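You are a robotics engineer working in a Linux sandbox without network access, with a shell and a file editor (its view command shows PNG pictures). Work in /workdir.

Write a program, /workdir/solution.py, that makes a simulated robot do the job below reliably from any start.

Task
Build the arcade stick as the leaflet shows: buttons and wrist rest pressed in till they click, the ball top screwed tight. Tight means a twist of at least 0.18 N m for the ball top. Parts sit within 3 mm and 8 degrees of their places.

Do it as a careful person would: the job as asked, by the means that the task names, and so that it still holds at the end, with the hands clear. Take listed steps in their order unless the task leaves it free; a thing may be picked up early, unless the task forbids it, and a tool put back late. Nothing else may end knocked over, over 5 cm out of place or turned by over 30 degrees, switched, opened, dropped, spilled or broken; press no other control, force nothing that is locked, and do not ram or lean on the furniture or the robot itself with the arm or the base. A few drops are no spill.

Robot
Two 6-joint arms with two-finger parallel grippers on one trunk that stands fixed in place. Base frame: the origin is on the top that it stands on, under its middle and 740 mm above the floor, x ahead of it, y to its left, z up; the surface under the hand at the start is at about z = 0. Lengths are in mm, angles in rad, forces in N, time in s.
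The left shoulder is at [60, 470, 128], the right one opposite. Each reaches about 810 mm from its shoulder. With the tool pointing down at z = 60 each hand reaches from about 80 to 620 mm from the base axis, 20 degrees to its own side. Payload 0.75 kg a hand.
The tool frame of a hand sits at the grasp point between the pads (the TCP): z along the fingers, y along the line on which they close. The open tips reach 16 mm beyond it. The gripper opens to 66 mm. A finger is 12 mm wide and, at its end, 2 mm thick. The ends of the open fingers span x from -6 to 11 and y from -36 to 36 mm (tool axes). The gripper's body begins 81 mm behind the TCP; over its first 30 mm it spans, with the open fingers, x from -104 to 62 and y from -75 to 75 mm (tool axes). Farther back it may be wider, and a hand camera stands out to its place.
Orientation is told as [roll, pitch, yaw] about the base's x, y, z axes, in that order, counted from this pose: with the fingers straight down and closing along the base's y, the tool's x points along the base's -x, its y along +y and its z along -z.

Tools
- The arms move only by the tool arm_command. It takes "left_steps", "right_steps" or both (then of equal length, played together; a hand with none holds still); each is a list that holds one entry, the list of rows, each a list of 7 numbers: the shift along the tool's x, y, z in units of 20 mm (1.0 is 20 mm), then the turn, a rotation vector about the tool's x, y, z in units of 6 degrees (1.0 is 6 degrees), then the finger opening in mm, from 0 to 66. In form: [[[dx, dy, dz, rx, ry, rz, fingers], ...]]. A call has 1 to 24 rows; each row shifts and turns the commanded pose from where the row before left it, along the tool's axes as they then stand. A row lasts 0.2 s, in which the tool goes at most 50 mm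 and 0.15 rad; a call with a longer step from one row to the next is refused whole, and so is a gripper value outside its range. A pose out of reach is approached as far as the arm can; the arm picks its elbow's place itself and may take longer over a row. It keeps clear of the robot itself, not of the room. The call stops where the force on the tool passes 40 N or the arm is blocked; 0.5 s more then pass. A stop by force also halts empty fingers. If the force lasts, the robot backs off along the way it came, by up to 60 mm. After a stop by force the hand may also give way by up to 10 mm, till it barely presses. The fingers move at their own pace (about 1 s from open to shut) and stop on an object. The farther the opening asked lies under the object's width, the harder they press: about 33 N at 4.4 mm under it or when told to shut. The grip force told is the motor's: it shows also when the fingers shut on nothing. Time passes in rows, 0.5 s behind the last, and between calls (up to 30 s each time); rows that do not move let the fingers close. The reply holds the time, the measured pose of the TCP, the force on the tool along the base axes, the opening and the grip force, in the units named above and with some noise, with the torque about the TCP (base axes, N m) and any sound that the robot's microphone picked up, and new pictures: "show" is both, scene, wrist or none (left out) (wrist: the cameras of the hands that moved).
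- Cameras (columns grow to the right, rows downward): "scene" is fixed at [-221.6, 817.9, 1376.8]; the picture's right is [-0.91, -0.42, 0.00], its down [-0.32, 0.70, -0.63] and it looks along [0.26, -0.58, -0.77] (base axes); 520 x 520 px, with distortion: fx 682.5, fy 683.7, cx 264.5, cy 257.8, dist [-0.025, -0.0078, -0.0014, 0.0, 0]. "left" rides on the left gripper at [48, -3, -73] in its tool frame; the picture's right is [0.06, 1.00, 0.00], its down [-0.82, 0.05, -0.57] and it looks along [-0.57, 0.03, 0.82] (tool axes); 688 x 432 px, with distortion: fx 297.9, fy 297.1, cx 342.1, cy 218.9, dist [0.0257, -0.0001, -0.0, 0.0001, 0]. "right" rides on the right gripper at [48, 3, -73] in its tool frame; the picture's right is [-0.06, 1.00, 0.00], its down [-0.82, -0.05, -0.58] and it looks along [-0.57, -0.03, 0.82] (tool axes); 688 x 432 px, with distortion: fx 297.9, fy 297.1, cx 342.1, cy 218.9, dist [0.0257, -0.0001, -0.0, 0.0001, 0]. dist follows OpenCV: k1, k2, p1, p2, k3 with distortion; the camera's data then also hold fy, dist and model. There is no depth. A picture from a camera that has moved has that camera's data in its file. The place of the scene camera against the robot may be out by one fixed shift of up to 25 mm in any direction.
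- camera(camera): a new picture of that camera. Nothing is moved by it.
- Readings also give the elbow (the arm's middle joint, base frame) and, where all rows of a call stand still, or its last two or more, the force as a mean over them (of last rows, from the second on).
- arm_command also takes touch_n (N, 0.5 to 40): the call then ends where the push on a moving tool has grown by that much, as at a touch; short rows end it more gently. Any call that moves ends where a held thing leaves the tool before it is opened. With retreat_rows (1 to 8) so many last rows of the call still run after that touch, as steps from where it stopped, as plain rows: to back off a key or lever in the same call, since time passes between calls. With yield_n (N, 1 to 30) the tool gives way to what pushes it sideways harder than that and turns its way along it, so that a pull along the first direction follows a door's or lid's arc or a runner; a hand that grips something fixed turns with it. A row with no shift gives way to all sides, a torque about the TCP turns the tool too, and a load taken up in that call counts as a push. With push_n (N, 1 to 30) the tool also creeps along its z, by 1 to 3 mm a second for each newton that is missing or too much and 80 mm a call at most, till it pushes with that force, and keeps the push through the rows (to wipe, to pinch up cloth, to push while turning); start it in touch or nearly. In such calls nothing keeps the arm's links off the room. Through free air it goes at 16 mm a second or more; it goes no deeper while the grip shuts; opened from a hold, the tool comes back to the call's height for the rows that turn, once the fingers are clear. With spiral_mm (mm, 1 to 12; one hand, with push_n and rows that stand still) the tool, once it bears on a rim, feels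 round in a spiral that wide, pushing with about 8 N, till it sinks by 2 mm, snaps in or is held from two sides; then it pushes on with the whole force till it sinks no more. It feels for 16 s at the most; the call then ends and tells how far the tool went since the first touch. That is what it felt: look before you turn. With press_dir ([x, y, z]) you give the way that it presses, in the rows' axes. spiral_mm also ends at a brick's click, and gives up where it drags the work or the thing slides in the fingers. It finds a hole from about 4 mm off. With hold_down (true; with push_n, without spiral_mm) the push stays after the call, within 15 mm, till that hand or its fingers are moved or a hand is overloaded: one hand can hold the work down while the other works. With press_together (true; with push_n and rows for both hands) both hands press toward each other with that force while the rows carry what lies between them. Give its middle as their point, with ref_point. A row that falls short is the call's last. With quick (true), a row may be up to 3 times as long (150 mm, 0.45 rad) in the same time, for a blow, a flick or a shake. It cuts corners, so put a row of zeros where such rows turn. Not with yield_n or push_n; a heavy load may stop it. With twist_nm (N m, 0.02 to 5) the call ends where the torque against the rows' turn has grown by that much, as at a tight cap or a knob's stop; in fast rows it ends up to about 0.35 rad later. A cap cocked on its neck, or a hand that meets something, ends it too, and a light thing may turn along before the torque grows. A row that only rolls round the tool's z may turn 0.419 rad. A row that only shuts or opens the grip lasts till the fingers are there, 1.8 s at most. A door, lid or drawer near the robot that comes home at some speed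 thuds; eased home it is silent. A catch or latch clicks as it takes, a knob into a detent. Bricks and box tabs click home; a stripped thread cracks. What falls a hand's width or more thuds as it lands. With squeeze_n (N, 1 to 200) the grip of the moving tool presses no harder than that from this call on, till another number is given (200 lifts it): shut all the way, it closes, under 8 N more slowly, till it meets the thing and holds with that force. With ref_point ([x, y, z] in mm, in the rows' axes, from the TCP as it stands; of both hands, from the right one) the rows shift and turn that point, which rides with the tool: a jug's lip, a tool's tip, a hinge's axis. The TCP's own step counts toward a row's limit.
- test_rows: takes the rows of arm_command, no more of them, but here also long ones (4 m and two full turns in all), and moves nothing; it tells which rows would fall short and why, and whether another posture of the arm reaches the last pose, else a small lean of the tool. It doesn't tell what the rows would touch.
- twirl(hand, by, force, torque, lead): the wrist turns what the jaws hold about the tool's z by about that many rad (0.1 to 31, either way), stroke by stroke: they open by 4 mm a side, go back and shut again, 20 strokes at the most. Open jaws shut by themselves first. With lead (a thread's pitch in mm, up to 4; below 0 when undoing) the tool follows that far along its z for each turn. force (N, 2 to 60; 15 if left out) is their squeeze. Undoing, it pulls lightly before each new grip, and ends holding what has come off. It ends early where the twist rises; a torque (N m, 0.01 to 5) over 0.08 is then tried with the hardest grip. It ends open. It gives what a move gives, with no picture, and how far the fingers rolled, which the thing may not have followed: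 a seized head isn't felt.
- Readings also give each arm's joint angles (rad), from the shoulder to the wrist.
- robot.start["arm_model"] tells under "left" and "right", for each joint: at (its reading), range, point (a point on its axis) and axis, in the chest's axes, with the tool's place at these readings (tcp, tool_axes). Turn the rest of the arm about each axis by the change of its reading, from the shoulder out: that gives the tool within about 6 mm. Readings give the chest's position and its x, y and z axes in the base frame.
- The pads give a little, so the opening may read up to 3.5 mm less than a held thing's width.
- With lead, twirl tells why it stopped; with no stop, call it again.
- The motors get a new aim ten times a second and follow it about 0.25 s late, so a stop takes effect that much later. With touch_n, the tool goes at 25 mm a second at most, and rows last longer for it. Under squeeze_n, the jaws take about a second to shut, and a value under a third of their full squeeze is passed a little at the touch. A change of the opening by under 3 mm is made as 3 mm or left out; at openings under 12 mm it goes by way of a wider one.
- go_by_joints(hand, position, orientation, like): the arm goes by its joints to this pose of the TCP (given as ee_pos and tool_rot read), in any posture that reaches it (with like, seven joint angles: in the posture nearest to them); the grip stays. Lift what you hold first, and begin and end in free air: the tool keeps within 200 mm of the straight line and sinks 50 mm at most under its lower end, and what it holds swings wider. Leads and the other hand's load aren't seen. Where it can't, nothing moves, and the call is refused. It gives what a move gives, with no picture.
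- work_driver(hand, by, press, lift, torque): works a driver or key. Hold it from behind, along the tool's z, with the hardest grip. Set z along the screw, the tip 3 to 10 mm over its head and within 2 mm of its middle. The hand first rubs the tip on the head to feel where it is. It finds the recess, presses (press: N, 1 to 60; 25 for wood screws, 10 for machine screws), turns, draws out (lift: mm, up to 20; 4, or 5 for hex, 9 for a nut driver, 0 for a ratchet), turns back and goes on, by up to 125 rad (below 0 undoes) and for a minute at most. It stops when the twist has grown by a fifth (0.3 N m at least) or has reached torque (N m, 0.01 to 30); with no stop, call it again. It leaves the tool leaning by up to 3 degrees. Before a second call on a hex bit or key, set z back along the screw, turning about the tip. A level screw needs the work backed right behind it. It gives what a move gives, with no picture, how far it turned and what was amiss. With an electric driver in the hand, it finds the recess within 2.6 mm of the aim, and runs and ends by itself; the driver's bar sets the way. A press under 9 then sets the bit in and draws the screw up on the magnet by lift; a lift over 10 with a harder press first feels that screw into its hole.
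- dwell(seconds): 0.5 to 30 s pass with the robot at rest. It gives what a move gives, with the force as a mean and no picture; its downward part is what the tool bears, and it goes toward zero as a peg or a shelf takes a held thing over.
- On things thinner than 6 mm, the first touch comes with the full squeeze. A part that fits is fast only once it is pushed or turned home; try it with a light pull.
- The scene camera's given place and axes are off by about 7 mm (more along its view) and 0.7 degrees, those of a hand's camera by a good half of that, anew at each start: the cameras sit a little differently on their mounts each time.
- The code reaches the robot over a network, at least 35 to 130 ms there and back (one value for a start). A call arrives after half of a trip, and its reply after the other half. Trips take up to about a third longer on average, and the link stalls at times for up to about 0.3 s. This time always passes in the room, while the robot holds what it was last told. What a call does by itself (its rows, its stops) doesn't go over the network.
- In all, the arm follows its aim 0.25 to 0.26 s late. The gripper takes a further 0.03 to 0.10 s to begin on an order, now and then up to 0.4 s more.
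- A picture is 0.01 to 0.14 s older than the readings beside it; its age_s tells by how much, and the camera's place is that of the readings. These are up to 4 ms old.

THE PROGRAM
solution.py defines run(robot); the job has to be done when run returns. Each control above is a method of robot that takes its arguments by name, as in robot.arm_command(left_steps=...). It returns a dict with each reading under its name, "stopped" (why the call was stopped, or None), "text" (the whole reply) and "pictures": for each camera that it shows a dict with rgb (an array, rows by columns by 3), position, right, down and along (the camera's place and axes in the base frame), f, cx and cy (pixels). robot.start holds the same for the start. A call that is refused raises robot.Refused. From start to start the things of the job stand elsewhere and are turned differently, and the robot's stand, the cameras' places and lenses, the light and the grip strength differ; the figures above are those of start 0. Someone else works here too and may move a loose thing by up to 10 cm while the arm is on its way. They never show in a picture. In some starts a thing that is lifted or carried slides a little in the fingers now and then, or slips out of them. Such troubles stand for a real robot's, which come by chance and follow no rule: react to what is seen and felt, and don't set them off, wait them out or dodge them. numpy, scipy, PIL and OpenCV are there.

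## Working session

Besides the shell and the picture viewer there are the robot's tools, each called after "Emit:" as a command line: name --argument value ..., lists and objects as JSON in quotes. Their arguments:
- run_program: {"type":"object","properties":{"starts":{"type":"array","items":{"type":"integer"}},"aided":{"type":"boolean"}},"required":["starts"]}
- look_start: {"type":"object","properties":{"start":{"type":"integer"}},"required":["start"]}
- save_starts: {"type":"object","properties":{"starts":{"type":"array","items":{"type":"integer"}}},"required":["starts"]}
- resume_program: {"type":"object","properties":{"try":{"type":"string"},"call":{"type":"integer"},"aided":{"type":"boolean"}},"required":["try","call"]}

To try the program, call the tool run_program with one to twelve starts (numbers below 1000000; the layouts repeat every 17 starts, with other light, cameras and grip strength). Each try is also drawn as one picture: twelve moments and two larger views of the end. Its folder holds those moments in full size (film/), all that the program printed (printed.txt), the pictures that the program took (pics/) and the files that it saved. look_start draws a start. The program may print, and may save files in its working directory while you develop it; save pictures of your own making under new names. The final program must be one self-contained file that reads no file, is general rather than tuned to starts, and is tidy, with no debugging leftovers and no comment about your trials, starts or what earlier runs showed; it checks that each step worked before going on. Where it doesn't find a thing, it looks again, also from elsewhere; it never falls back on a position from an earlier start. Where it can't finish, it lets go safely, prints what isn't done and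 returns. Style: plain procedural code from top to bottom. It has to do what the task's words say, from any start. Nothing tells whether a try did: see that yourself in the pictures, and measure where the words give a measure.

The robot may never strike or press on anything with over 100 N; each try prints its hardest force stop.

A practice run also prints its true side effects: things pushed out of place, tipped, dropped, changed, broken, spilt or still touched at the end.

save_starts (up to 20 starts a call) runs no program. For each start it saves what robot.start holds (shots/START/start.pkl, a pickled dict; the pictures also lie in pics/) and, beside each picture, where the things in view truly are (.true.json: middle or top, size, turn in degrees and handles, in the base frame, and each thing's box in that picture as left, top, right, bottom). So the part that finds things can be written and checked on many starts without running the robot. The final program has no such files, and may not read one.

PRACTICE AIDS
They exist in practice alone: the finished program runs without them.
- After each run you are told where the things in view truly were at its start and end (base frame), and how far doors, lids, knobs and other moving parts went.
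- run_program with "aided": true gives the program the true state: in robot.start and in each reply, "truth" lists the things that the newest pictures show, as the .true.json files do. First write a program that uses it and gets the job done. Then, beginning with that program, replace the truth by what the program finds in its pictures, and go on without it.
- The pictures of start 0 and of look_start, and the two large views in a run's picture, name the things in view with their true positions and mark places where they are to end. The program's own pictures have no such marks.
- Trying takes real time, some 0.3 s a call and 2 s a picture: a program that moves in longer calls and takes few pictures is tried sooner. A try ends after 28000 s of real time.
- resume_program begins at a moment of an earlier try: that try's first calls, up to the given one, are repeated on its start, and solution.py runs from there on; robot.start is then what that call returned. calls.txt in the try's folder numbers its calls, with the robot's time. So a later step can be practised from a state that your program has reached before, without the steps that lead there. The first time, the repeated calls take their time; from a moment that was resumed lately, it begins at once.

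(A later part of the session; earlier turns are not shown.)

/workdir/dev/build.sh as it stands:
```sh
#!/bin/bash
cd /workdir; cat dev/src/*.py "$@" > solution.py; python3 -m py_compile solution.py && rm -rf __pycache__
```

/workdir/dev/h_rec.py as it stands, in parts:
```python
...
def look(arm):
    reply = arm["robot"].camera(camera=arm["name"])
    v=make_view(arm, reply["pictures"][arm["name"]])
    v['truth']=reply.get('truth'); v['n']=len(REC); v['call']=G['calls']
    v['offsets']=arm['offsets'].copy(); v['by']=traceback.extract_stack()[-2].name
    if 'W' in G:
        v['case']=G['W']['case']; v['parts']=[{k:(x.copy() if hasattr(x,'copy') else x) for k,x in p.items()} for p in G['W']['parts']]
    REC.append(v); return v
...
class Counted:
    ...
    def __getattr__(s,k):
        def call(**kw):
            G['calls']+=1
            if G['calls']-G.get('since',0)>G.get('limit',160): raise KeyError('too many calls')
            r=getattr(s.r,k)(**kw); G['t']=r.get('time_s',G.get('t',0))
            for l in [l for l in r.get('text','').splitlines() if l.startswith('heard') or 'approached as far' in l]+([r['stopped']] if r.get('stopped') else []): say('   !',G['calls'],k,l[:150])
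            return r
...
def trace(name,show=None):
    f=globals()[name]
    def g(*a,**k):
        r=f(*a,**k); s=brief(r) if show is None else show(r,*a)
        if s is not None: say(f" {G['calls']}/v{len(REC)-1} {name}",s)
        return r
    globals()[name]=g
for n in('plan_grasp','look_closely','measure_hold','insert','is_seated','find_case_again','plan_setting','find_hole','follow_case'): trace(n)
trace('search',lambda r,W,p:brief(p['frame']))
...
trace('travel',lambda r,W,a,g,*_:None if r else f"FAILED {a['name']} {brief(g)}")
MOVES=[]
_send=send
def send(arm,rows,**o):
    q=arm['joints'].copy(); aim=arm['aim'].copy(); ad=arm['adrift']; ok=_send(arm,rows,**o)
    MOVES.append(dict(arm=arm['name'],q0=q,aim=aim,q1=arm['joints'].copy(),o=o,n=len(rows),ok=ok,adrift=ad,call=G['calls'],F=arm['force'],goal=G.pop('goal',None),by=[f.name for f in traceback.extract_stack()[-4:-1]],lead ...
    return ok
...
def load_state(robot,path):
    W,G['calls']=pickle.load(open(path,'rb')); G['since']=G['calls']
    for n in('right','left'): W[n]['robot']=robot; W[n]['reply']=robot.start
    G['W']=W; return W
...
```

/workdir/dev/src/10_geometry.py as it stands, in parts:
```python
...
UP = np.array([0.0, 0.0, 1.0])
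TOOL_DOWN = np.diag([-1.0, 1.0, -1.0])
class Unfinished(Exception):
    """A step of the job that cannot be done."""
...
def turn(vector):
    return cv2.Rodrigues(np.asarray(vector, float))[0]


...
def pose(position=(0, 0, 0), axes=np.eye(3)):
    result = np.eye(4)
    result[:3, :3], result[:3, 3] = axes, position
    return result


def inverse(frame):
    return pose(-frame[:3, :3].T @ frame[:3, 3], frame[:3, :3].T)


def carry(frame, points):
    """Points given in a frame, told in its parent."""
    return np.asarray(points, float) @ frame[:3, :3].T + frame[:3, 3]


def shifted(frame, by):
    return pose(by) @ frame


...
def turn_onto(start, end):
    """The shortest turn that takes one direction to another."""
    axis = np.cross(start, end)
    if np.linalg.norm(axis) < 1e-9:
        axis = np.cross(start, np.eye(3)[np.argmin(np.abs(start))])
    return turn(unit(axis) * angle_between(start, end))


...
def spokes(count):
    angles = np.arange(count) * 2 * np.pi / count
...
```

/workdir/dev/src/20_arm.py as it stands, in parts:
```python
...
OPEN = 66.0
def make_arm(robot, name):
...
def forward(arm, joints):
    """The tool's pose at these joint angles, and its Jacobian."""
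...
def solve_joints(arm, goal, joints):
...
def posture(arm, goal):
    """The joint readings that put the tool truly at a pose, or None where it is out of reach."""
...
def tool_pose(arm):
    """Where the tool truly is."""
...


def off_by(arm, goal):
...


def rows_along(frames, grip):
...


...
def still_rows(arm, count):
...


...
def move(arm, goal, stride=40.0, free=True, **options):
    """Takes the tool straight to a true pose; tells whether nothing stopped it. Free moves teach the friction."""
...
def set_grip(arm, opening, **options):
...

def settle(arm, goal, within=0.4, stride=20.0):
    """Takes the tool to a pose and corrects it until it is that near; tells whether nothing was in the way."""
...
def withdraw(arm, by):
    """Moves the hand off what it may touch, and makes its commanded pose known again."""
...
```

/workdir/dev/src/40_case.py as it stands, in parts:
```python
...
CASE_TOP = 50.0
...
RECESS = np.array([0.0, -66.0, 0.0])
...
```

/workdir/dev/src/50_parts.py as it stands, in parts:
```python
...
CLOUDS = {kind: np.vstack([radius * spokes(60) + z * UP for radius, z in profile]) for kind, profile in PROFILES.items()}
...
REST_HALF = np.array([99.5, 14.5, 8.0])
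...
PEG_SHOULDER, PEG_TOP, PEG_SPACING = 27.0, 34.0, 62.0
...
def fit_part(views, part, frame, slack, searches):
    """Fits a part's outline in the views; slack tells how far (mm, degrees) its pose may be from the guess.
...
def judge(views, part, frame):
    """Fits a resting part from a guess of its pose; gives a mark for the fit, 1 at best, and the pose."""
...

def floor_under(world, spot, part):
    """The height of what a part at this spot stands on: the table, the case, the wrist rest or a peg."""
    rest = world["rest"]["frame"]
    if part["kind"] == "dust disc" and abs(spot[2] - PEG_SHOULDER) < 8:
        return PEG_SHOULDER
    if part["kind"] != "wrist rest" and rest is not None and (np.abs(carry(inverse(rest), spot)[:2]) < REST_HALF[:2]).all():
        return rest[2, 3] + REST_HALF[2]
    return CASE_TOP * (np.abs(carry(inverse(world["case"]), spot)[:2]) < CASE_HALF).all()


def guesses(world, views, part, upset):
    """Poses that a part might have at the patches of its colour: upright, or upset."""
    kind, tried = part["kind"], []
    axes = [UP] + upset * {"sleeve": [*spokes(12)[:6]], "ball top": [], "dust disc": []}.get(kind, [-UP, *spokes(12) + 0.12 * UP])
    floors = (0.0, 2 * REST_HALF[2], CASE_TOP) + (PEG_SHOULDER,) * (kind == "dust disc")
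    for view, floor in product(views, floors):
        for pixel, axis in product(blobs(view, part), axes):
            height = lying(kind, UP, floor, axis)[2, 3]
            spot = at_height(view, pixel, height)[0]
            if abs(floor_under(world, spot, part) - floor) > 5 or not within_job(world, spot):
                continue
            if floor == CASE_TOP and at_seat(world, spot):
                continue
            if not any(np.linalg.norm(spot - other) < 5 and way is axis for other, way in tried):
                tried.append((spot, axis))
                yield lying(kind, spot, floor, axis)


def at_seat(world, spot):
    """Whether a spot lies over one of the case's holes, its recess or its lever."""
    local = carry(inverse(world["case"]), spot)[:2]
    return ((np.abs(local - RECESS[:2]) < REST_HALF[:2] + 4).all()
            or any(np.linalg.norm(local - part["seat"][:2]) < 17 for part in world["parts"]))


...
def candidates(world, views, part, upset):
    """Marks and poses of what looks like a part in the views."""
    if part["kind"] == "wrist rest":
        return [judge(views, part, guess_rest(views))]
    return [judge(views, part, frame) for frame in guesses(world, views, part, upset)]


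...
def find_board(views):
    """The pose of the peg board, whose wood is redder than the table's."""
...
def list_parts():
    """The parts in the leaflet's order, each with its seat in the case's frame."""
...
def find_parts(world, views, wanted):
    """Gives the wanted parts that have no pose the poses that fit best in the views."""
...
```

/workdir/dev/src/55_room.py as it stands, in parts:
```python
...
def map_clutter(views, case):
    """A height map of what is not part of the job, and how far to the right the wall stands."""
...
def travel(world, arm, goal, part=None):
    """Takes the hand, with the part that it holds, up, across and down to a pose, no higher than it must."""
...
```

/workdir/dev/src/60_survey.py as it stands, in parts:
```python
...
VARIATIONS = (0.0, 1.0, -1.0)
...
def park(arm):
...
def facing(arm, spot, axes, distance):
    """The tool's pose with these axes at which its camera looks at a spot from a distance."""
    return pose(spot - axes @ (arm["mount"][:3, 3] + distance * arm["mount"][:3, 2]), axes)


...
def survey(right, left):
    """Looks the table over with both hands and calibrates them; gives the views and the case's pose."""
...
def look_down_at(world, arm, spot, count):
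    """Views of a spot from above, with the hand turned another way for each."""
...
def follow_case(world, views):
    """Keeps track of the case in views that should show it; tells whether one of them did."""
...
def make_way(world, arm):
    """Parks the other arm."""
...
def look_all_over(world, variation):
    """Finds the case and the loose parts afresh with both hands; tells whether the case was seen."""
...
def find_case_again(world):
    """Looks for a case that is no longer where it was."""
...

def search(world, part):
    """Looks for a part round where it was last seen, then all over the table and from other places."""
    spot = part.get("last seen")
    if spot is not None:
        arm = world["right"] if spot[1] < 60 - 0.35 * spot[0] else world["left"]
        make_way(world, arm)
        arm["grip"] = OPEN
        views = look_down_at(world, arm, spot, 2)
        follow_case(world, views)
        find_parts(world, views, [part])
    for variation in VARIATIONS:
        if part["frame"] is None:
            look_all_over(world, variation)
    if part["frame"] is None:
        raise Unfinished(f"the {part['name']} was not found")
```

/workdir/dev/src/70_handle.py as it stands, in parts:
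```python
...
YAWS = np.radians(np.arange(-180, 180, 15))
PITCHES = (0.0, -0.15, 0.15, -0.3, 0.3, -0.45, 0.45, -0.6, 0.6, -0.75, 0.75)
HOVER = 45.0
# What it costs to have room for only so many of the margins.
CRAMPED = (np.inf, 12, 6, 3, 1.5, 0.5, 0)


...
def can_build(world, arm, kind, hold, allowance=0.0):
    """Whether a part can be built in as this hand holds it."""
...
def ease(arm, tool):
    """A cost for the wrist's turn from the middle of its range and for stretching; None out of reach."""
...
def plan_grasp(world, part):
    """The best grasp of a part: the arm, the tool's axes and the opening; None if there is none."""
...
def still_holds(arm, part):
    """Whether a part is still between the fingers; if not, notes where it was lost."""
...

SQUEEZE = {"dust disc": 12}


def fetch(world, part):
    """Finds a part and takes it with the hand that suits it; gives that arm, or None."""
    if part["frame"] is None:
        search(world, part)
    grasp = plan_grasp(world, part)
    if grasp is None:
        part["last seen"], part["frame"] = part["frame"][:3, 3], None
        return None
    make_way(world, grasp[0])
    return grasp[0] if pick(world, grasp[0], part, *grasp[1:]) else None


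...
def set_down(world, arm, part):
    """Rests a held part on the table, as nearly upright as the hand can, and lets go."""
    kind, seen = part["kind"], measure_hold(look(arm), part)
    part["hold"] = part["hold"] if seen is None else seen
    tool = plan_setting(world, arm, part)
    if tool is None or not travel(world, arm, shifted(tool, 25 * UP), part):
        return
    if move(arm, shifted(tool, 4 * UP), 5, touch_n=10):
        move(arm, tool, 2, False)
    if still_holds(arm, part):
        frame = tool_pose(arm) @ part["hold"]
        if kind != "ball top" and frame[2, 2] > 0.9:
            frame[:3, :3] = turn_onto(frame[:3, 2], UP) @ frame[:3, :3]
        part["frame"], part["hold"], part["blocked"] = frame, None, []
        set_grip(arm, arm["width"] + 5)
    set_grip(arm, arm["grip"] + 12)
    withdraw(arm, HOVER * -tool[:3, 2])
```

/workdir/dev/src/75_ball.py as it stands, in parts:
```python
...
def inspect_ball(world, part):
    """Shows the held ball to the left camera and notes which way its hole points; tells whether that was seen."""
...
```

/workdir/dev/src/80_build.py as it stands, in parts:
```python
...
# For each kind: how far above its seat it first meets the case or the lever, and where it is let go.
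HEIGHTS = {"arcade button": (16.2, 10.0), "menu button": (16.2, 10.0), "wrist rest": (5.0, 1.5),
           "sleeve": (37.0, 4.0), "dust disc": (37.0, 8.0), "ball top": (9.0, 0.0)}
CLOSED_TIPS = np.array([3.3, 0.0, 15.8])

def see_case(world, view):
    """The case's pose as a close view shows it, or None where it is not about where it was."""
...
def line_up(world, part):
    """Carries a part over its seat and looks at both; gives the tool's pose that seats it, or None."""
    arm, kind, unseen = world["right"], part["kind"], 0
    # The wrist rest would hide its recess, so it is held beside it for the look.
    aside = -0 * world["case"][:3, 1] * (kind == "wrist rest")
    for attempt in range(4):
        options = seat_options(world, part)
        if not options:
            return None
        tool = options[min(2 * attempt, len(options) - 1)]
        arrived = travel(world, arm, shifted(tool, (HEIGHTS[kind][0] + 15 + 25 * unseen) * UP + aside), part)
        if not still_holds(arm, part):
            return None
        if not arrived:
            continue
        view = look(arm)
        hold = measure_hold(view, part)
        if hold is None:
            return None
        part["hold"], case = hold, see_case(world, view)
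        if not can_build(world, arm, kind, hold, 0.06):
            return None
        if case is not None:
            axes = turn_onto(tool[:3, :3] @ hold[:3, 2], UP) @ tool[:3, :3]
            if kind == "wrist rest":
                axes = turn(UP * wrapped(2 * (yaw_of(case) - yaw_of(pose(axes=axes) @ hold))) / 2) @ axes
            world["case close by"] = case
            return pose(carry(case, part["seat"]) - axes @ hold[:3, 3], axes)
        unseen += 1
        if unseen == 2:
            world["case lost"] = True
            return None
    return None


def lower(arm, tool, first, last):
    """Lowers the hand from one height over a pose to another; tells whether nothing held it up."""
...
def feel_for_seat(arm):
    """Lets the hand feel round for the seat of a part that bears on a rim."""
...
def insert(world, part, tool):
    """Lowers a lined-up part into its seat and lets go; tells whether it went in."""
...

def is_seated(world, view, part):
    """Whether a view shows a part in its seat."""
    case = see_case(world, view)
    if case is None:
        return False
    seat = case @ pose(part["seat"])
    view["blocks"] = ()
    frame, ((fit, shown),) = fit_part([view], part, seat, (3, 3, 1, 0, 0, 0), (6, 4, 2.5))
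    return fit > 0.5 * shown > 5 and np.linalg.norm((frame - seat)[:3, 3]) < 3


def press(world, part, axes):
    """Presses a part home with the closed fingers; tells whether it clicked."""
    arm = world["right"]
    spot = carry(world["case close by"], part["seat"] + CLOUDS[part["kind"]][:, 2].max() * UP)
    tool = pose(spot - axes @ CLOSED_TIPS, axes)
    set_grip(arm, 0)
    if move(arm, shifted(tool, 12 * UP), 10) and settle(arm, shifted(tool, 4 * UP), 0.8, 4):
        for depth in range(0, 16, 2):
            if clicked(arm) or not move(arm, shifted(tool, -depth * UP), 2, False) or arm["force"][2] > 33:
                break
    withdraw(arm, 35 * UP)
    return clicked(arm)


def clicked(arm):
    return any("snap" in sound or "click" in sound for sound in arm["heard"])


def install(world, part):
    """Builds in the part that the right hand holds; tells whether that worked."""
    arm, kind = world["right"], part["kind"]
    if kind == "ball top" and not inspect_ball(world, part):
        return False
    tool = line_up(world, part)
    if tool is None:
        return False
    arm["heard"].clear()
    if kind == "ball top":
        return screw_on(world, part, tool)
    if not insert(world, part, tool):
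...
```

```bash
cd /workdir && cat > dev/src/85_screw.py <<'EOF'
# ---------------------------------------------------------------- screwing the ball on

# The wrist's angle at the start of a stroke, the stroke, the thread's pitch and the least turn that takes the ball home.
STROKE_START, STROKE, THREAD_PITCH, THREAD_LENGTH = -2.6, 4.7, 1.0, 28.0
# The twist beyond the wrist's friction to which the ball is turned, in N m: half as much again as tight.
TIGHT = 0.27


def twist(arm, hold, angle, **options):
    """Turns the hand clockwise about the ball's axis, along the thread if it grips; tells whether nothing stopped it."""
    ball, sink = forward(arm, arm["aim"])[0] @ hold, THREAD_PITCH / (2 * np.pi) * (arm["grip"] == 0)
    frames = [ball @ pose(-share * sink * UP, turn(-share * UP)) @ inverse(hold)
              for share in np.linspace(0, angle, int(abs(angle) / 0.14) + 2)]
    arm["aim"] = solve_joints(arm, frames[-1], arm["aim"] + angle * np.eye(6)[5])
    return send(arm, rows_along(frames, arm["grip"]) + still_rows(arm, 1), **options)


def set_on_stud(arm, tool):
    """Feels the stud's top with the ball's underside, then sets the hole on it; tells whether the ball sank on."""
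    entry, beside = HEIGHTS["ball top"][0], tool @ pose((0, 3, 0))
    move(arm, shifted(beside, (entry + 12) * UP))
    settle(arm, shifted(beside, (entry + 5) * UP), 0.6)
    if lower(arm, beside, entry + 2.5, entry - 7.5):
        return False
    sunk = tool_pose(arm)[2, 3] - 2.5
    move(arm, shifted(beside, (entry + 6) * UP), 3, False)
    settle(arm, shifted(tool, (entry + 4) * UP), 0.3)
    if lower(arm, tool, entry + 1.5, 0.0):
        return False
    if tool_pose(arm)[2, 3] > sunk:
        feel_for_seat(arm)
    return tool_pose(arm)[2, 3] < sunk


def tighten(arm, hold, friction):
    """Turns on in small steps; tells whether the twist has shown the ball to be tight twice running."""
    shown = 0
    for _ in range(14):
        twist(arm, hold, 0.05)
        shown = (shown + 1) * (arm["twist"] - friction > TIGHT)
        if shown == 2:
            return True
    return False


def screw_on(world, part, tool):
    """Screws a lined-up ball on, stroke by stroke, and lets go; tells whether it is tight."""
    arm, hold = world["right"], part["hold"]
    wind = posture(arm, tool)[5] - STROKE_START
    tool = tool @ hold @ pose(axes=turn(wind * UP)) @ inverse(hold)
    if not (set_on_stud(arm, tool) and still_holds(arm, part)):
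        withdraw(arm, 25 * UP)
        return False
    tool[2, 3], part["hold"], frictions, turned, tight = tool_pose(arm)[2, 3], None, [0.0], 0.0, False
    while not tight and turned < 2 * THREAD_LENGTH and arm["width"] > 25:
        if twist(arm, hold, STROKE, twist_nm=0.12):
            frictions.append(arm["twist"])
        else:
            tight = tighten(arm, hold, max(np.median(frictions), 0.05))
        stroke = arm["joints"][5] - STROKE_START
        turned += stroke
        set_grip(arm, 46)
        if not tight:
            twist(arm, hold, -stroke)
            goal = shifted(tool, -THREAD_PITCH * turned / (2 * np.pi) * UP)
            if arm["adrift"]:
                withdraw(arm, 25 * UP)
            if off_by(arm, goal) > 1.5:
                settle(arm, goal, 0.6, 8)
            set_grip(arm, 0)
    set_grip(arm, OPEN)
    withdraw(arm, 35 * UP)
    return tight and turned > THREAD_LENGTH


EOF
cat > dev/src/90_run.py <<'EOF'
# ---------------------------------------------------------------- the job

def install(world, part):
    """Puts the part that the right hand holds in its seat; tells whether that worked."""
    if part["kind"] == "ball top" and not inspect_ball(world, part):
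        return False
    tool = line_up(world, part)
    if tool is None:
        return False
    world["right"]["heard"].clear()
    return screw_on(world, part, tool) if part["kind"] == "ball top" else insert(world, part, tool)


def build_in(world, part):
    """Takes a part, by way of the table where it must change hands or be righted, and builds it in."""
    for _ in range(14):
        if world["case lost"]:
            find_case_again(world)
        if part["frame"] is None:
            search(world, part)
        if in_own_seat(world, part) and make_fast(world, part):
            return
        on_top = [other for other in world["parts"] if part is world["rest"] and other is not part
                  and other["frame"] is not None and 0 < floor_under(world, other["frame"][:3, 3], other) < PEG_SHOULDER]
        taken = on_top[0] if on_top else part
        arm = fetch(world, taken)
        if arm is None:
            continue
        if taken is part and can_build(world, arm, part["kind"], part["hold"]) and install(world, part):
            if make_fast(world, part):
                return
        put_away(world, arm, taken)
    raise Unfinished(f"the {part['name']} could not be built in")


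def look_round(world):
    """Calibrates the arms and maps the table."""
    views, world["case"] = survey(world["right"], world["left"])
    world["clutter"], wall = map_clutter(views, world["case"])
    world["right"]["elbow limit"] = wall - 90
    world["board"] = find_board(views)
    find_parts(world, views, world["parts"])


def let_go(arm):
    """Opens a hand, low over whatever is under it if it still holds a part, and parks it."""
    if arm["grip"] == 0 and arm["width"] > 5:
        move(arm, shifted(tool_pose(arm), (17 - tool_pose(arm)[2, 3]) * UP), 5, touch_n=8)
    set_grip(arm, OPEN)
    withdraw(arm, 30 * UP)
    park(arm)


def run(robot):
    parts = list_parts()
    world = {"right": make_arm(robot, "right"), "left": make_arm(robot, "left"), "case lost": False, "parts": parts,
             "rest": next(part for part in parts if part["kind"] == "wrist rest")}
    try:
        look_round(world)
        for part in parts:
            build_in(world, part)
            part["built"], part["frame"] = True, None
    except (Unfinished, robot.Refused) as trouble:
        print(f"Stopped: {trouble}. Not built in: {', '.join(part['name'] for part in parts if not part['built'])}.")
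    else:
        print("The arcade stick is built.")
    for arm in (world["right"], world["left"]):
        let_go(arm)
EOF
python3 - <<'EOF'
p='/workdir/dev/src/80_build.py'; s=open(p).read()
i=s.index('def is_seated'); 
s=s[:i]+'''def is_seated(world, view, part):
    """Whether a view shows a part in its seat."""
    case = see_case(world, view)
    if case is None:
        return False
    world["case close by"], seat, view["blocks"] = case, case @ pose(part["seat"]), ()
    frame, ((fit, shown),) = fit_part([view], part, seat, (3, 3, 1, 0, 0, 0), (6, 4, 2.5))
    return fit > 0.5 * shown > 5 and np.linalg.norm((frame - seat)[:3, 3]) < 3


def in_own_seat(world, part):
    return np.linalg.norm(part["frame"][:3, 3] - carry(world["case"], part["seat"])) < 5 and part["frame"][2, 2] > 0.9


def clicked(arm):
    return any("snap" in sound or "click" in sound for sound in arm["heard"])


def press(world, part):
    """Presses the part below the hand home with the closed fingers; tells whether it clicked."""
    arm = world["right"]
    spot = carry(world["case close by"], part["seat"] + CLOUDS[part["kind"]][:, 2].max() * UP)
    axes = tool_pose(arm)[:3, :3]
    tool = pose(spot - axes @ CLOSED_TIPS, axes)
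    set_grip(arm, 0)
    if move(arm, shifted(tool, 12 * UP), 10) and settle(arm, shifted(tool, 4 * UP), 0.8, 4):
        for depth in range(0, 16, 2):
            if clicked(arm) or not move(arm, shifted(tool, -depth * UP), 2, False) or arm["force"][2] > 33:
                break
    withdraw(arm, 35 * UP)
    return clicked(arm)


def make_fast(world, part):
    """Makes sure that a part lies in its seat and presses it home if it clicks in; tells whether it is built in."""
    arm, kind = world["right"], part["kind"]
    seat = carry(world["case"], part["seat"])
    make_way(world, arm)
    set_grip(arm, OPEN)
    places = [pose(seat + 65 * UP - 30 * axes[:, 0] * back, axes) for back in (0, -1) for axes in map(tool_axes, YAWS[::3])]
    places = sorted((place for place in places if ease(arm, place) is not None), key=lambda place: ease(arm, place))
    over_it, presses = np.linalg.norm(tool_pose(arm)[:3, 3] - seat) < 90, 0
    for place in [None] * int(over_it) + places[:5:2]:
        if (place is None or travel(world, arm, place)) and is_seated(world, look(arm), part):
            if kind not in CLICKING or clicked(arm) or press(world, part):
                return True
            presses, arm["grip"] = presses + 1, OPEN
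            if presses == 2:
                part["frame"] = world["case"] @ pose(part["seat"] + UP)
                return False
    part["frame"], part["last seen"] = None, seat
    return False


'''
s=s.replace('''    # The wrist rest would hide its recess, so it is held beside it for the look.
    aside = -0 * world["case"][:3, 1] * (kind == "wrist rest")
''','').replace(" * UP + aside), part)"," * UP), part)")
s=s.replace('''"wrist rest": (5.0, 1.5),''','''"wrist rest": (4.0, 0.5),''').replace('"ball top": (9.0, 0.0)','"ball top": (10.0, 0.0)')
s=s.replace('''CLOSED_TIPS =''','''CLICKING = ("arcade button", "menu button", "wrist rest")
CLOSED_TIPS =''')
s=s.replace('''            world["case close by"] = case
            return pose''','''            return pose''')
open(p,'w').write(s)

p='/workdir/dev/src/70_handle.py'; s=open(p).read()
s=s.replace('''SQUEEZE = {"dust disc": 12}


''','').replace('''HOVER = 45.0
''','''HOVER = 45.0
# The thin disc is gripped gently, all else with the full force.
SQUEEZE = {"dust disc": 12}
''')
s=s.replace('''    """Finds a part and takes it with the hand that suits it; gives that arm, or None."""
    if part["frame"] is None:
        search(world, part)
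    grasp = plan_grasp(world, part)
    if grasp is None:
''','''    """Takes a part with the hand that suits it; gives that arm, or None."""
    if part["frame"] is None:
        return None
    grasp = plan_grasp(world, part)
    if grasp is None:
''')
s=s.rstrip('\n')+'''


def put_away(world, arm, part):
    """Frees a hand of the part that it may still hold."""
    for _ in range(3):
        if still_holds(arm, part):
            set_down(world, arm, part)
    if part["hold"] is not None:
        raise Unfinished(f"the {part['name']} could not be set down")


'''
open(p,'w').write(s)

p='/workdir/dev/src/60_survey.py'; s=open(p).read()
i=s.index('def search(')
s=s[:i]+'''def look_at_spots(world, part, spots, count):
    """Looks for a part from above each of the spots."""
    views = []
    for spot in spots:
        arm = world["right"] if spot[1] < 60 - 0.35 * spot[0] else world["left"]
        make_way(world, arm)
        arm["grip"] = OPEN
        views += look_down_at(world, arm, spot, count)
    follow_case(world, views)
    find_parts(world, views, [part])


def search(world, part):
    """Looks for a part round where it was last seen, then all over the table, close by the case and from elsewhere."""
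    if "last seen" in part:
        look_at_spots(world, part, [part["last seen"]], 2)
    for variation in VARIATIONS:
        if part["frame"] is None:
            look_all_over(world, variation)
        if part["frame"] is None:
            ways = spokes(4) @ turn(0.5 * variation * UP).T
            look_at_spots(world, part, carry(world["case"], ways * (170, 130, 0)) * (1, 1, 0), 2)
    if part["frame"] is None:
        raise Unfinished(f"the {part['name']} was not found")


'''
open(p,'w').write(s)

p='/workdir/dev/src/50_parts.py'; s=open(p).read()
s=s.replace('''    """The height of what a part at this spot stands on: the table, the case, the wrist rest or a peg."""
    rest = world["rest"]["frame"]
''','''    """The height of what a part at this spot stands on: the table, the case, a seat, the wrist rest or a peg."""
    rest = world["rest"]["frame"]
    for seat in open_seats(world, part):
        if np.linalg.norm(seat[:2, 3] - spot[:2]) < 5:
            return carry(seat, CLOUDS[part["kind"]])[:, 2].min()
''')
s=s.replace('''def floor_under(''','''def open_seats(world, part):
    """The poses in which a part would lie loose in the seats that fit it."""
    return [world["case"] @ pose(other["seat"] + 0.5 * UP) for other in world["parts"]
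            if other["kind"] == part["kind"] != "ball top" and not other["built"]]


def floor_under(''')
s=s.replace('''if floor == CASE_TOP and at_seat(world, spot):''','''if floor == CASE_TOP and at_seat(world, spot, part):''')
s=s.replace('''def at_seat(world, spot):
    """Whether a spot lies over one of the case's holes, its recess or its lever."""
    local = carry(inverse(world["case"]), spot)[:2]
    return ((np.abs(local - RECESS[:2]) < REST_HALF[:2] + 4).all()
            or any(np.linalg.norm(local - part["seat"][:2]) < 17 for part in world["parts"]))
''','''def at_seat(world, spot, part):
    """Whether a spot lies over a built-in part or, for a black part, over any of the case's dark hollows."""
    local = carry(inverse(world["case"]), spot)[:2]
    return any((np.abs(local - other["seat"][:2]) < (REST_HALF[:2] + 4 if other is world["rest"] else 15)).all()
               for other in world["parts"] if other["built"] or part["colour"] == "black")
''')
s=s.replace('''    return [judge(views, part, frame) for frame in guesses(world, views, part, upset)]
''','''    seats = open_seats(world, part) if upset and any(other["built"] or "last seen" in other for other in world["parts"]) else []
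    return [judge(views, part, frame) for frame in [*guesses(world, views, part, upset), *seats]]
''')
open(p,'w').write(s)
p='/workdir/dev/h_rec.py'; s=open(p).read()
s=s.replace("'find_hole','follow_case')","'find_hole','follow_case','make_fast','screw_on','set_on_stud')")
s=s.replace("MOVES=[]","trace('twist',lambda r,a,h,ang:f\"{r} {ang:.2f} q6 {a['joints'][5]:.2f} T {a['twist']:.2f} w{a['width']} {tool_pose(a)[:3,3]} F{a['force']}\")\nMOVES=[]")
s=s.replace("G.get('limit',160)","G.get('limit',330)")
open(p,'w').write(s)
EOF
cat > dev/h_y.py <<'EOF'
def experiment(robot):
    W=load_state(robot,'/workdir/runs/020_start3/state11.pkl')
    for p,q in zip(W['parts'],list_parts()): p['seat']=q['seat']
    build_in(W,W['parts'][11])
    for a in (W['right'],W['left']): let_go(a)
EOF
dev/build.sh dev/h_rec.py dev/h_y.py
```

```text
(no output)
```

Emit:
resume_program --try "020_start3" --call 565 --aided true

```text
start 3: the program ran to its end; ended at 1104 s after 153 calls; force stops 0; side effects: none; picture: runs/023_start3/film.png
truly, at the start (base frame, mm): arcade stick case middle [310.0, -150.0, 44.0], turned -90.0 degrees; lever sleeve middle [488.0, -171.0, 13.0], turned 124.0 degrees; dust disc middle [312.0, -372.0, 28.0], turned -110.0 degrees; arcade button middle [448.0, 20.0, 12.0], turned -73.0 degrees; arcade button middle [154.0, -133.0, 12.0], turned -10.0 degrees; arcade button middle [160.0, -19.0, 12.0], turned -60.0 degrees; arcade button middle [346.0, 39.0, 12.0], turned -177.0 degrees; arcade button middle [295.0, 115.0, 12.0], turned 42.0 degrees; arcade button middle [377.0, 109.0, 12.0], turned 118.0 degrees; menu button middle [439.0, -54.0, 12.0], turned 1.0 degrees; menu button middle [146.0, 138.0, 12.0], turned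 -163.0 degrees; wrist rest middle [459.0, -252.0, 8.0], turned -95.0 degrees; ball top middle [433.0, -196.0, 17.0], turned -111.0 degrees; solid state drive middle [325.0, 232.0, 54.0], turned -90.0 degrees; solid state drive middle [325.0, 275.0, 54.0], turned -90.0 degrees; peg holder middle [312.0, -372.0, 17.0], turned -110.0 degrees
truly, at the end (base frame, mm): arcade stick case middle [309.0, -150.0, 44.0], turned -89.0 degrees; lever sleeve middle [316.0, -72.0, 63.0], turned 79.0 degrees; dust disc middle [315.0, -72.0, 51.0], turned -78.0 degrees; arcade button middle [301.0, -199.0, 46.0], turned -62.0 degrees; arcade button middle [302.0, -236.0, 46.0], turned 82.0 degrees; arcade button middle [340.0, -241.0, 46.0], turned 11.0 degrees; arcade button middle [287.0, -164.0, 46.0], turned 19.0 degrees; arcade button middle [325.0, -170.0, 46.0], turned 90.0 degrees; arcade button middle [339.0, -204.0, 46.0], turned 144.0 degrees; menu button middle [375.0, -104.0, 46.0], turned 79.0 degrees; menu button middle [376.0, -141.0, 46.0], turned -146.0 degrees; wrist rest middle [243.0, -150.0, 54.0], turned -89.0 degrees; ball top middle [316.0, -72.0, 93.0], turned 67.0 degrees; memory bar middle [285.0, 405.0, 31.0], turned -90.0 degrees; memory bar middle [285.0, 365.0, 31.0], turned -90.0 degrees; thumb nut middle [277.0, 318.0, 29.0], turned -90.0 degrees
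l True [1.  0.1 6.9]z[-0.01, -0.0, -1.0]
 590/v5 measure_hold [1. 0. 7.]z[-0.01, -0.0, -1.0]
 590/v5 see_case [ 0.4 -0.1  1.4] [-0.4  0.8  0.1]
 599/v5 lower False [-0.4  0.4 11.7  0.1 -0.  -0.1] F[ 1.  -0.7  7.4]
 611/v5 lower False [ 0.8  0.4  7.4  0.1 -0.1 -0.2] F[-0.4 -1.3  7.4]
 611/v5 set_on_stud True
 613/v5 twist True 4.70 q6 2.10 T 0.01 w32.8 [317.7 -72.3 106.7] F[ 0.5 -1.1  5.1]
 616/v5 twist True -4.70 q6 -2.59 T -0.02 w45.9 [314.5 -72.2 100.5] F[-2.6 -2.4  0. ]
 623/v5 twist True 4.70 q6 2.09 T 0.08 w32.8 [317.4 -73.1 107.4] F[ 1.1  2.3 -3.1]
 626/v5 twist True -4.69 q6 -2.59 T -0.00 w45.9 [315.4 -73.4 108.7] F[-0.1  0.2 -1. ]
 636/v5 twist True 4.70 q6 2.10 T 0.06 w32.8 [317.4 -73.2 104.6] F[-0.9 -3.2 -0.9]
 639/v5 twist True -4.70 q6 -2.59 T -0.02 w45.6 [315.6 -73.6 101.8] F[-1.4 -2.  -1.1]
 645/v5 twist True 4.70 q6 2.09 T 0.06 w32.8 [317.3 -72.7 105.2] F[1.1 2.1 3.3]
 648/v5 twist True -4.69 q6 -2.59 T -0.05 w45.6 [316.9 -73.9 102.2] F[0.  1.  1.1]
 658/v5 twist True 4.70 q6 2.09 T 0.06 w32.8 [316.8 -71.7 106.1] F[-1.3 -2.7  2.3]
 661/v5 twist True -4.69 q6 -2.59 T -0.03 w45.6 [318.6 -70.9 105.6] F[ 0.3 -1.7 -0.4]
 670/v5 twist True 4.70 q6 2.09 T 0.09 w32.8 [316.7 -72.4 104.2] F[ 3.4  4.6 -2.2]
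 673/v5 twist True -4.69 q6 -2.59 T -0.02 w45.6 [315.8 -72.3 106.5] F[ 1.2  2.3 -0.6]
 679/v5 twist True 4.70 q6 2.09 T 0.03 w32.8 [316.6 -71.8 103. ] F[-3.1 -3.1  0.1]
 682/v5 twist True -4.69 q6 -2.59 T -0.02 w45.6 [315.8 -70.8 102.3] F[-2.3 -2.  -0.6]
 690/v5 twist True 4.70 q6 2.09 T 0.03 w32.8 [315.9 -71.9 102.5] F[ 2.5  4.  -2.8]
 693/v5 twist True -4.69 q6 -2.59 T -0.01 w45.6 [315.2 -72.6 104.6] F[ 0.6  1.4 -1.5]
   ! 700 arm_command stopped in row 4 (right hand): the torque grew by the amount asked; the commanded pose is now the measured one
 700/v5 twist False 4.70 q6 -2.20 T -0.19 w32.8 [316.6 -72.1 103.1] F[-0.3  0.6 -0.2]
 701/v5 twist True 0.05 q6 -2.20 T 0.18 w32.8 [316.6 -72.1 103.1] F[ 0.9  1.8 -0.6]
 702/v5 twist True 0.05 q6 -2.16 T 0.21 w32.8 [316.6 -72.1 103.1] F[2.3 1.6 1.3]
 703/v5 twist True 0.05 q6 -2.11 T 0.24 w32.8 [316.6 -72.2 103.1] F[2.2 2.8 2.1]
 704/v5 twist True 0.05 q6 -2.06 T 0.30 w32.8 [316.6 -72.2 103.1] F[2.5 2.1 2.2]
 705/v5 twist True 0.05 q6 -2.02 T 0.34 w32.8 [316.6 -72.2 103.1] F[2.3 1.5 3.1]
 706/v5 twist True 0.05 q6 -1.97 T 0.40 w32.8 [316.6 -72.2 103.1] F[1.8 1.9 3.5]
 710/v5 screw_on True
 712/v6 see_case [-0.5  0.3  1.4] [-0.5  0.6  0.6]
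 712/v6 is_seated True
 712/v6 make_fast True
end 718 1104.1 116
```

```bash
cd /workdir && cat runs/023_start3/printed.txt | cut -c1-200 | head -70
```

```text
== 11 ball top call 565 t0 [ 432.6 -195.6   14.8]z[0.0, 0.0, 1.0]
 565/v-1 plan_grasp right [0. 0. 0.] 53.87
 568/v0 find_hole 0.00 None
 568/v0 look_closely [ 432.9 -195.5   16.4]z[0.0, 0.0, 1.0]
 576/v0 pick True w32.8 [0.7 0.  7.8]z[-0.0, 0.0, -1.0]
 580/v1 measure_hold [1.  0.1 6.9]z[-0.0, 0.0, -1.0]
 580/v1 find_hole 0.00 None
 582/v2 find_hole 1.4227772 [ 0.4  0.7 -0.5]
 584/v3 find_hole 1.5840073 [ 0.4  0.7 -0.5]
 587/v4 find_hole 1.4424958 [ 0.4  0.7 -0.5]
 588/v4 inspect_ball True [1.  0.1 6.9]z[-0.01, -0.0, -1.0]
 590/v5 measure_hold [1. 0. 7.]z[-0.01, -0.0, -1.0]
 590/v5 see_case [ 0.4 -0.1  1.4] [-0.4  0.8  0.1]
 599/v5 lower False [-0.4  0.4 11.7  0.1 -0.  -0.1] F[ 1.  -0.7  7.4]
 611/v5 lower False [ 0.8  0.4  7.4  0.1 -0.1 -0.2] F[-0.4 -1.3  7.4]
 611/v5 set_on_stud True
 613/v5 twist True 4.70 q6 2.10 T 0.01 w32.8 [317.7 -72.3 106.7] F[ 0.5 -1.1  5.1]
 616/v5 twist True -4.70 q6 -2.59 T -0.02 w45.9 [314.5 -72.2 100.5] F[-2.6 -2.4  0. ]
 623/v5 twist True 4.70 q6 2.09 T 0.08 w32.8 [317.4 -73.1 107.4] F[ 1.1  2.3 -3.1]
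 626/v5 twist True -4.69 q6 -2.59 T -0.00 w45.9 [315.4 -73.4 108.7] F[-0.1  0.2 -1. ]
 636/v5 twist True 4.70 q6 2.10 T 0.06 w32.8 [317.4 -73.2 104.6] F[-0.9 -3.2 -0.9]
 639/v5 twist True -4.70 q6 -2.59 T -0.02 w45.6 [315.6 -73.6 101.8] F[-1.4 -2.  -1.1]
 645/v5 twist True 4.70 q6 2.09 T 0.06 w32.8 [317.3 -72.7 105.2] F[1.1 2.1 3.3]
 648/v5 twist True -4.69 q6 -2.59 T -0.05 w45.6 [316.9 -73.9 102.2] F[0.  1.  1.1]
 658/v5 twist True 4.70 q6 2.09 T 0.06 w32.8 [316.8 -71.7 106.1] F[-1.3 -2.7  2.3]
 661/v5 twist True -4.69 q6 -2.59 T -0.03 w45.6 [318.6 -70.9 105.6] F[ 0.3 -1.7 -0.4]
 670/v5 twist True 4.70 q6 2.09 T 0.09 w32.8 [316.7 -72.4 104.2] F[ 3.4  4.6 -2.2]
 673/v5 twist True -4.69 q6 -2.59 T -0.02 w45.6 [315.8 -72.3 106.5] F[ 1.2  2.3 -0.6]
 679/v5 twist True 4.70 q6 2.09 T 0.03 w32.8 [316.6 -71.8 103. ] F[-3.1 -3.1  0.1]
 682/v5 twist True -4.69 q6 -2.59 T -0.02 w45.6 [315.8 -70.8 102.3] F[-2.3 -2.  -0.6]
 690/v5 twist True 4.70 q6 2.09 T 0.03 w32.8 [315.9 -71.9 102.5] F[ 2.5  4.  -2.8]
 693/v5 twist True -4.69 q6 -2.59 T -0.01 w45.6 [315.2 -72.6 104.6] F[ 0.6  1.4 -1.5]
   ! 700 arm_command stopped in row 4 (right hand): the torque grew by the amount asked; the commanded pose is now the measured one
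 700/v5 twist False 4.70 q6 -2.20 T -0.19 w32.8 [316.6 -72.1 103.1] F[-0.3  0.6 -0.2]
 701/v5 twist True 0.05 q6 -2.20 T 0.18 w32.8 [316.6 -72.1 103.1] F[ 0.9  1.8 -0.6]
 702/v5 twist True 0.05 q6 -2.16 T 0.21 w32.8 [316.6 -72.1 103.1] F[2.3 1.6 1.3]
 703/v5 twist True 0.05 q6 -2.11 T 0.24 w32.8 [316.6 -72.2 103.1] F[2.2 2.8 2.1]
 704/v5 twist True 0.05 q6 -2.06 T 0.30 w32.8 [316.6 -72.2 103.1] F[2.5 2.1 2.2]
 705/v5 twist True 0.05 q6 -2.02 T 0.34 w32.8 [316.6 -72.2 103.1] F[2.3 1.5 3.1]
 706/v5 twist True 0.05 q6 -1.97 T 0.40 w32.8 [316.6 -72.2 103.1] F[1.8 1.9 3.5]
 710/v5 screw_on True
 712/v6 see_case [-0.5  0.3  1.4] [-0.5  0.6  0.6]
 712/v6 is_seated True
 712/v6 make_fast True
end 718 1104.1 116
```

```bash
cd /workdir && python3 - <<'EOF'
p='/workdir/dev/src/85_screw.py'; s=open(p).read()
s=s.replace('''    frames = [ball @ pose(-share * sink * UP, turn(-share * UP)) @ inverse(hold)
              for share in np.linspace(0, angle, int(abs(angle) / 0.14) + 2)]
''','''    frames = [ball @ pose(-share * sink * UP, turn(-share * UP)) @ inverse(hold)
              for share in np.linspace(0, angle, int(abs(angle) / (0.25 if hold is CENTRED else 0.14)) + 2)]
''')
s=s.replace('''TIGHT = 0.27
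''','''TIGHT = 0.27
# How the ball is held once it is on its thread.
CENTRED = pose((0, 0, 6), TOOL_DOWN)
''')
i=s.index('def screw_on')
s=s[:i]+'''def screw_on(world, part, tool):
    """Screws a lined-up ball on, stroke by stroke, and lets go; tells whether it is tight."""
    arm, hold = world["right"], part["hold"]
    tool = tool @ hold @ pose(axes=turn((posture(arm, tool)[5] - STROKE_START) * UP)) @ inverse(hold)
    if not (set_on_stud(arm, tool) and still_holds(arm, part)):
        withdraw(arm, 25 * UP)
        return False
    axes = turn_onto(tool[:3, 2], -UP) @ tool[:3, :3]
    tool = pose((*(tool @ hold)[:2, 3], (tool_pose(arm) @ hold)[2, 3] + CENTRED[2, 3]), axes)
    part["hold"], frictions, turned, tight = None, [0.05], 0.0, False
    while not tight and turned < 2 * THREAD_LENGTH and arm["width"] > 25:
        before = arm["joints"][5]
        if twist(arm, hold, STROKE, twist_nm=0.12):
            frictions.append(arm["twist"])
        else:
            tight = tighten(arm, hold, max(np.median(frictions), 0.05))
        turned += arm["joints"][5] - before
        set_grip(arm, 46)
        if not tight:
            twist(arm, CENTRED, STROKE_START - arm["joints"][5])
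            goal = shifted(tool, -THREAD_PITCH * turned / (2 * np.pi) * UP)
            if arm["adrift"]:
                withdraw(arm, 25 * UP)
            if hold is not CENTRED or np.linalg.norm((tool_pose(arm) - goal)[:3, 3] * (1, 1, 0.4)) > 1.8:
                settle(arm, goal, 0.6, 8)
            hold = CENTRED
            set_grip(arm, 0)
    set_grip(arm, OPEN)
    withdraw(arm, 35 * UP)
    return tight and turned > THREAD_LENGTH


'''
open(p,'w').write(s)
EOF
dev/build.sh dev/h_rec.py
```

```text
(no output)
```

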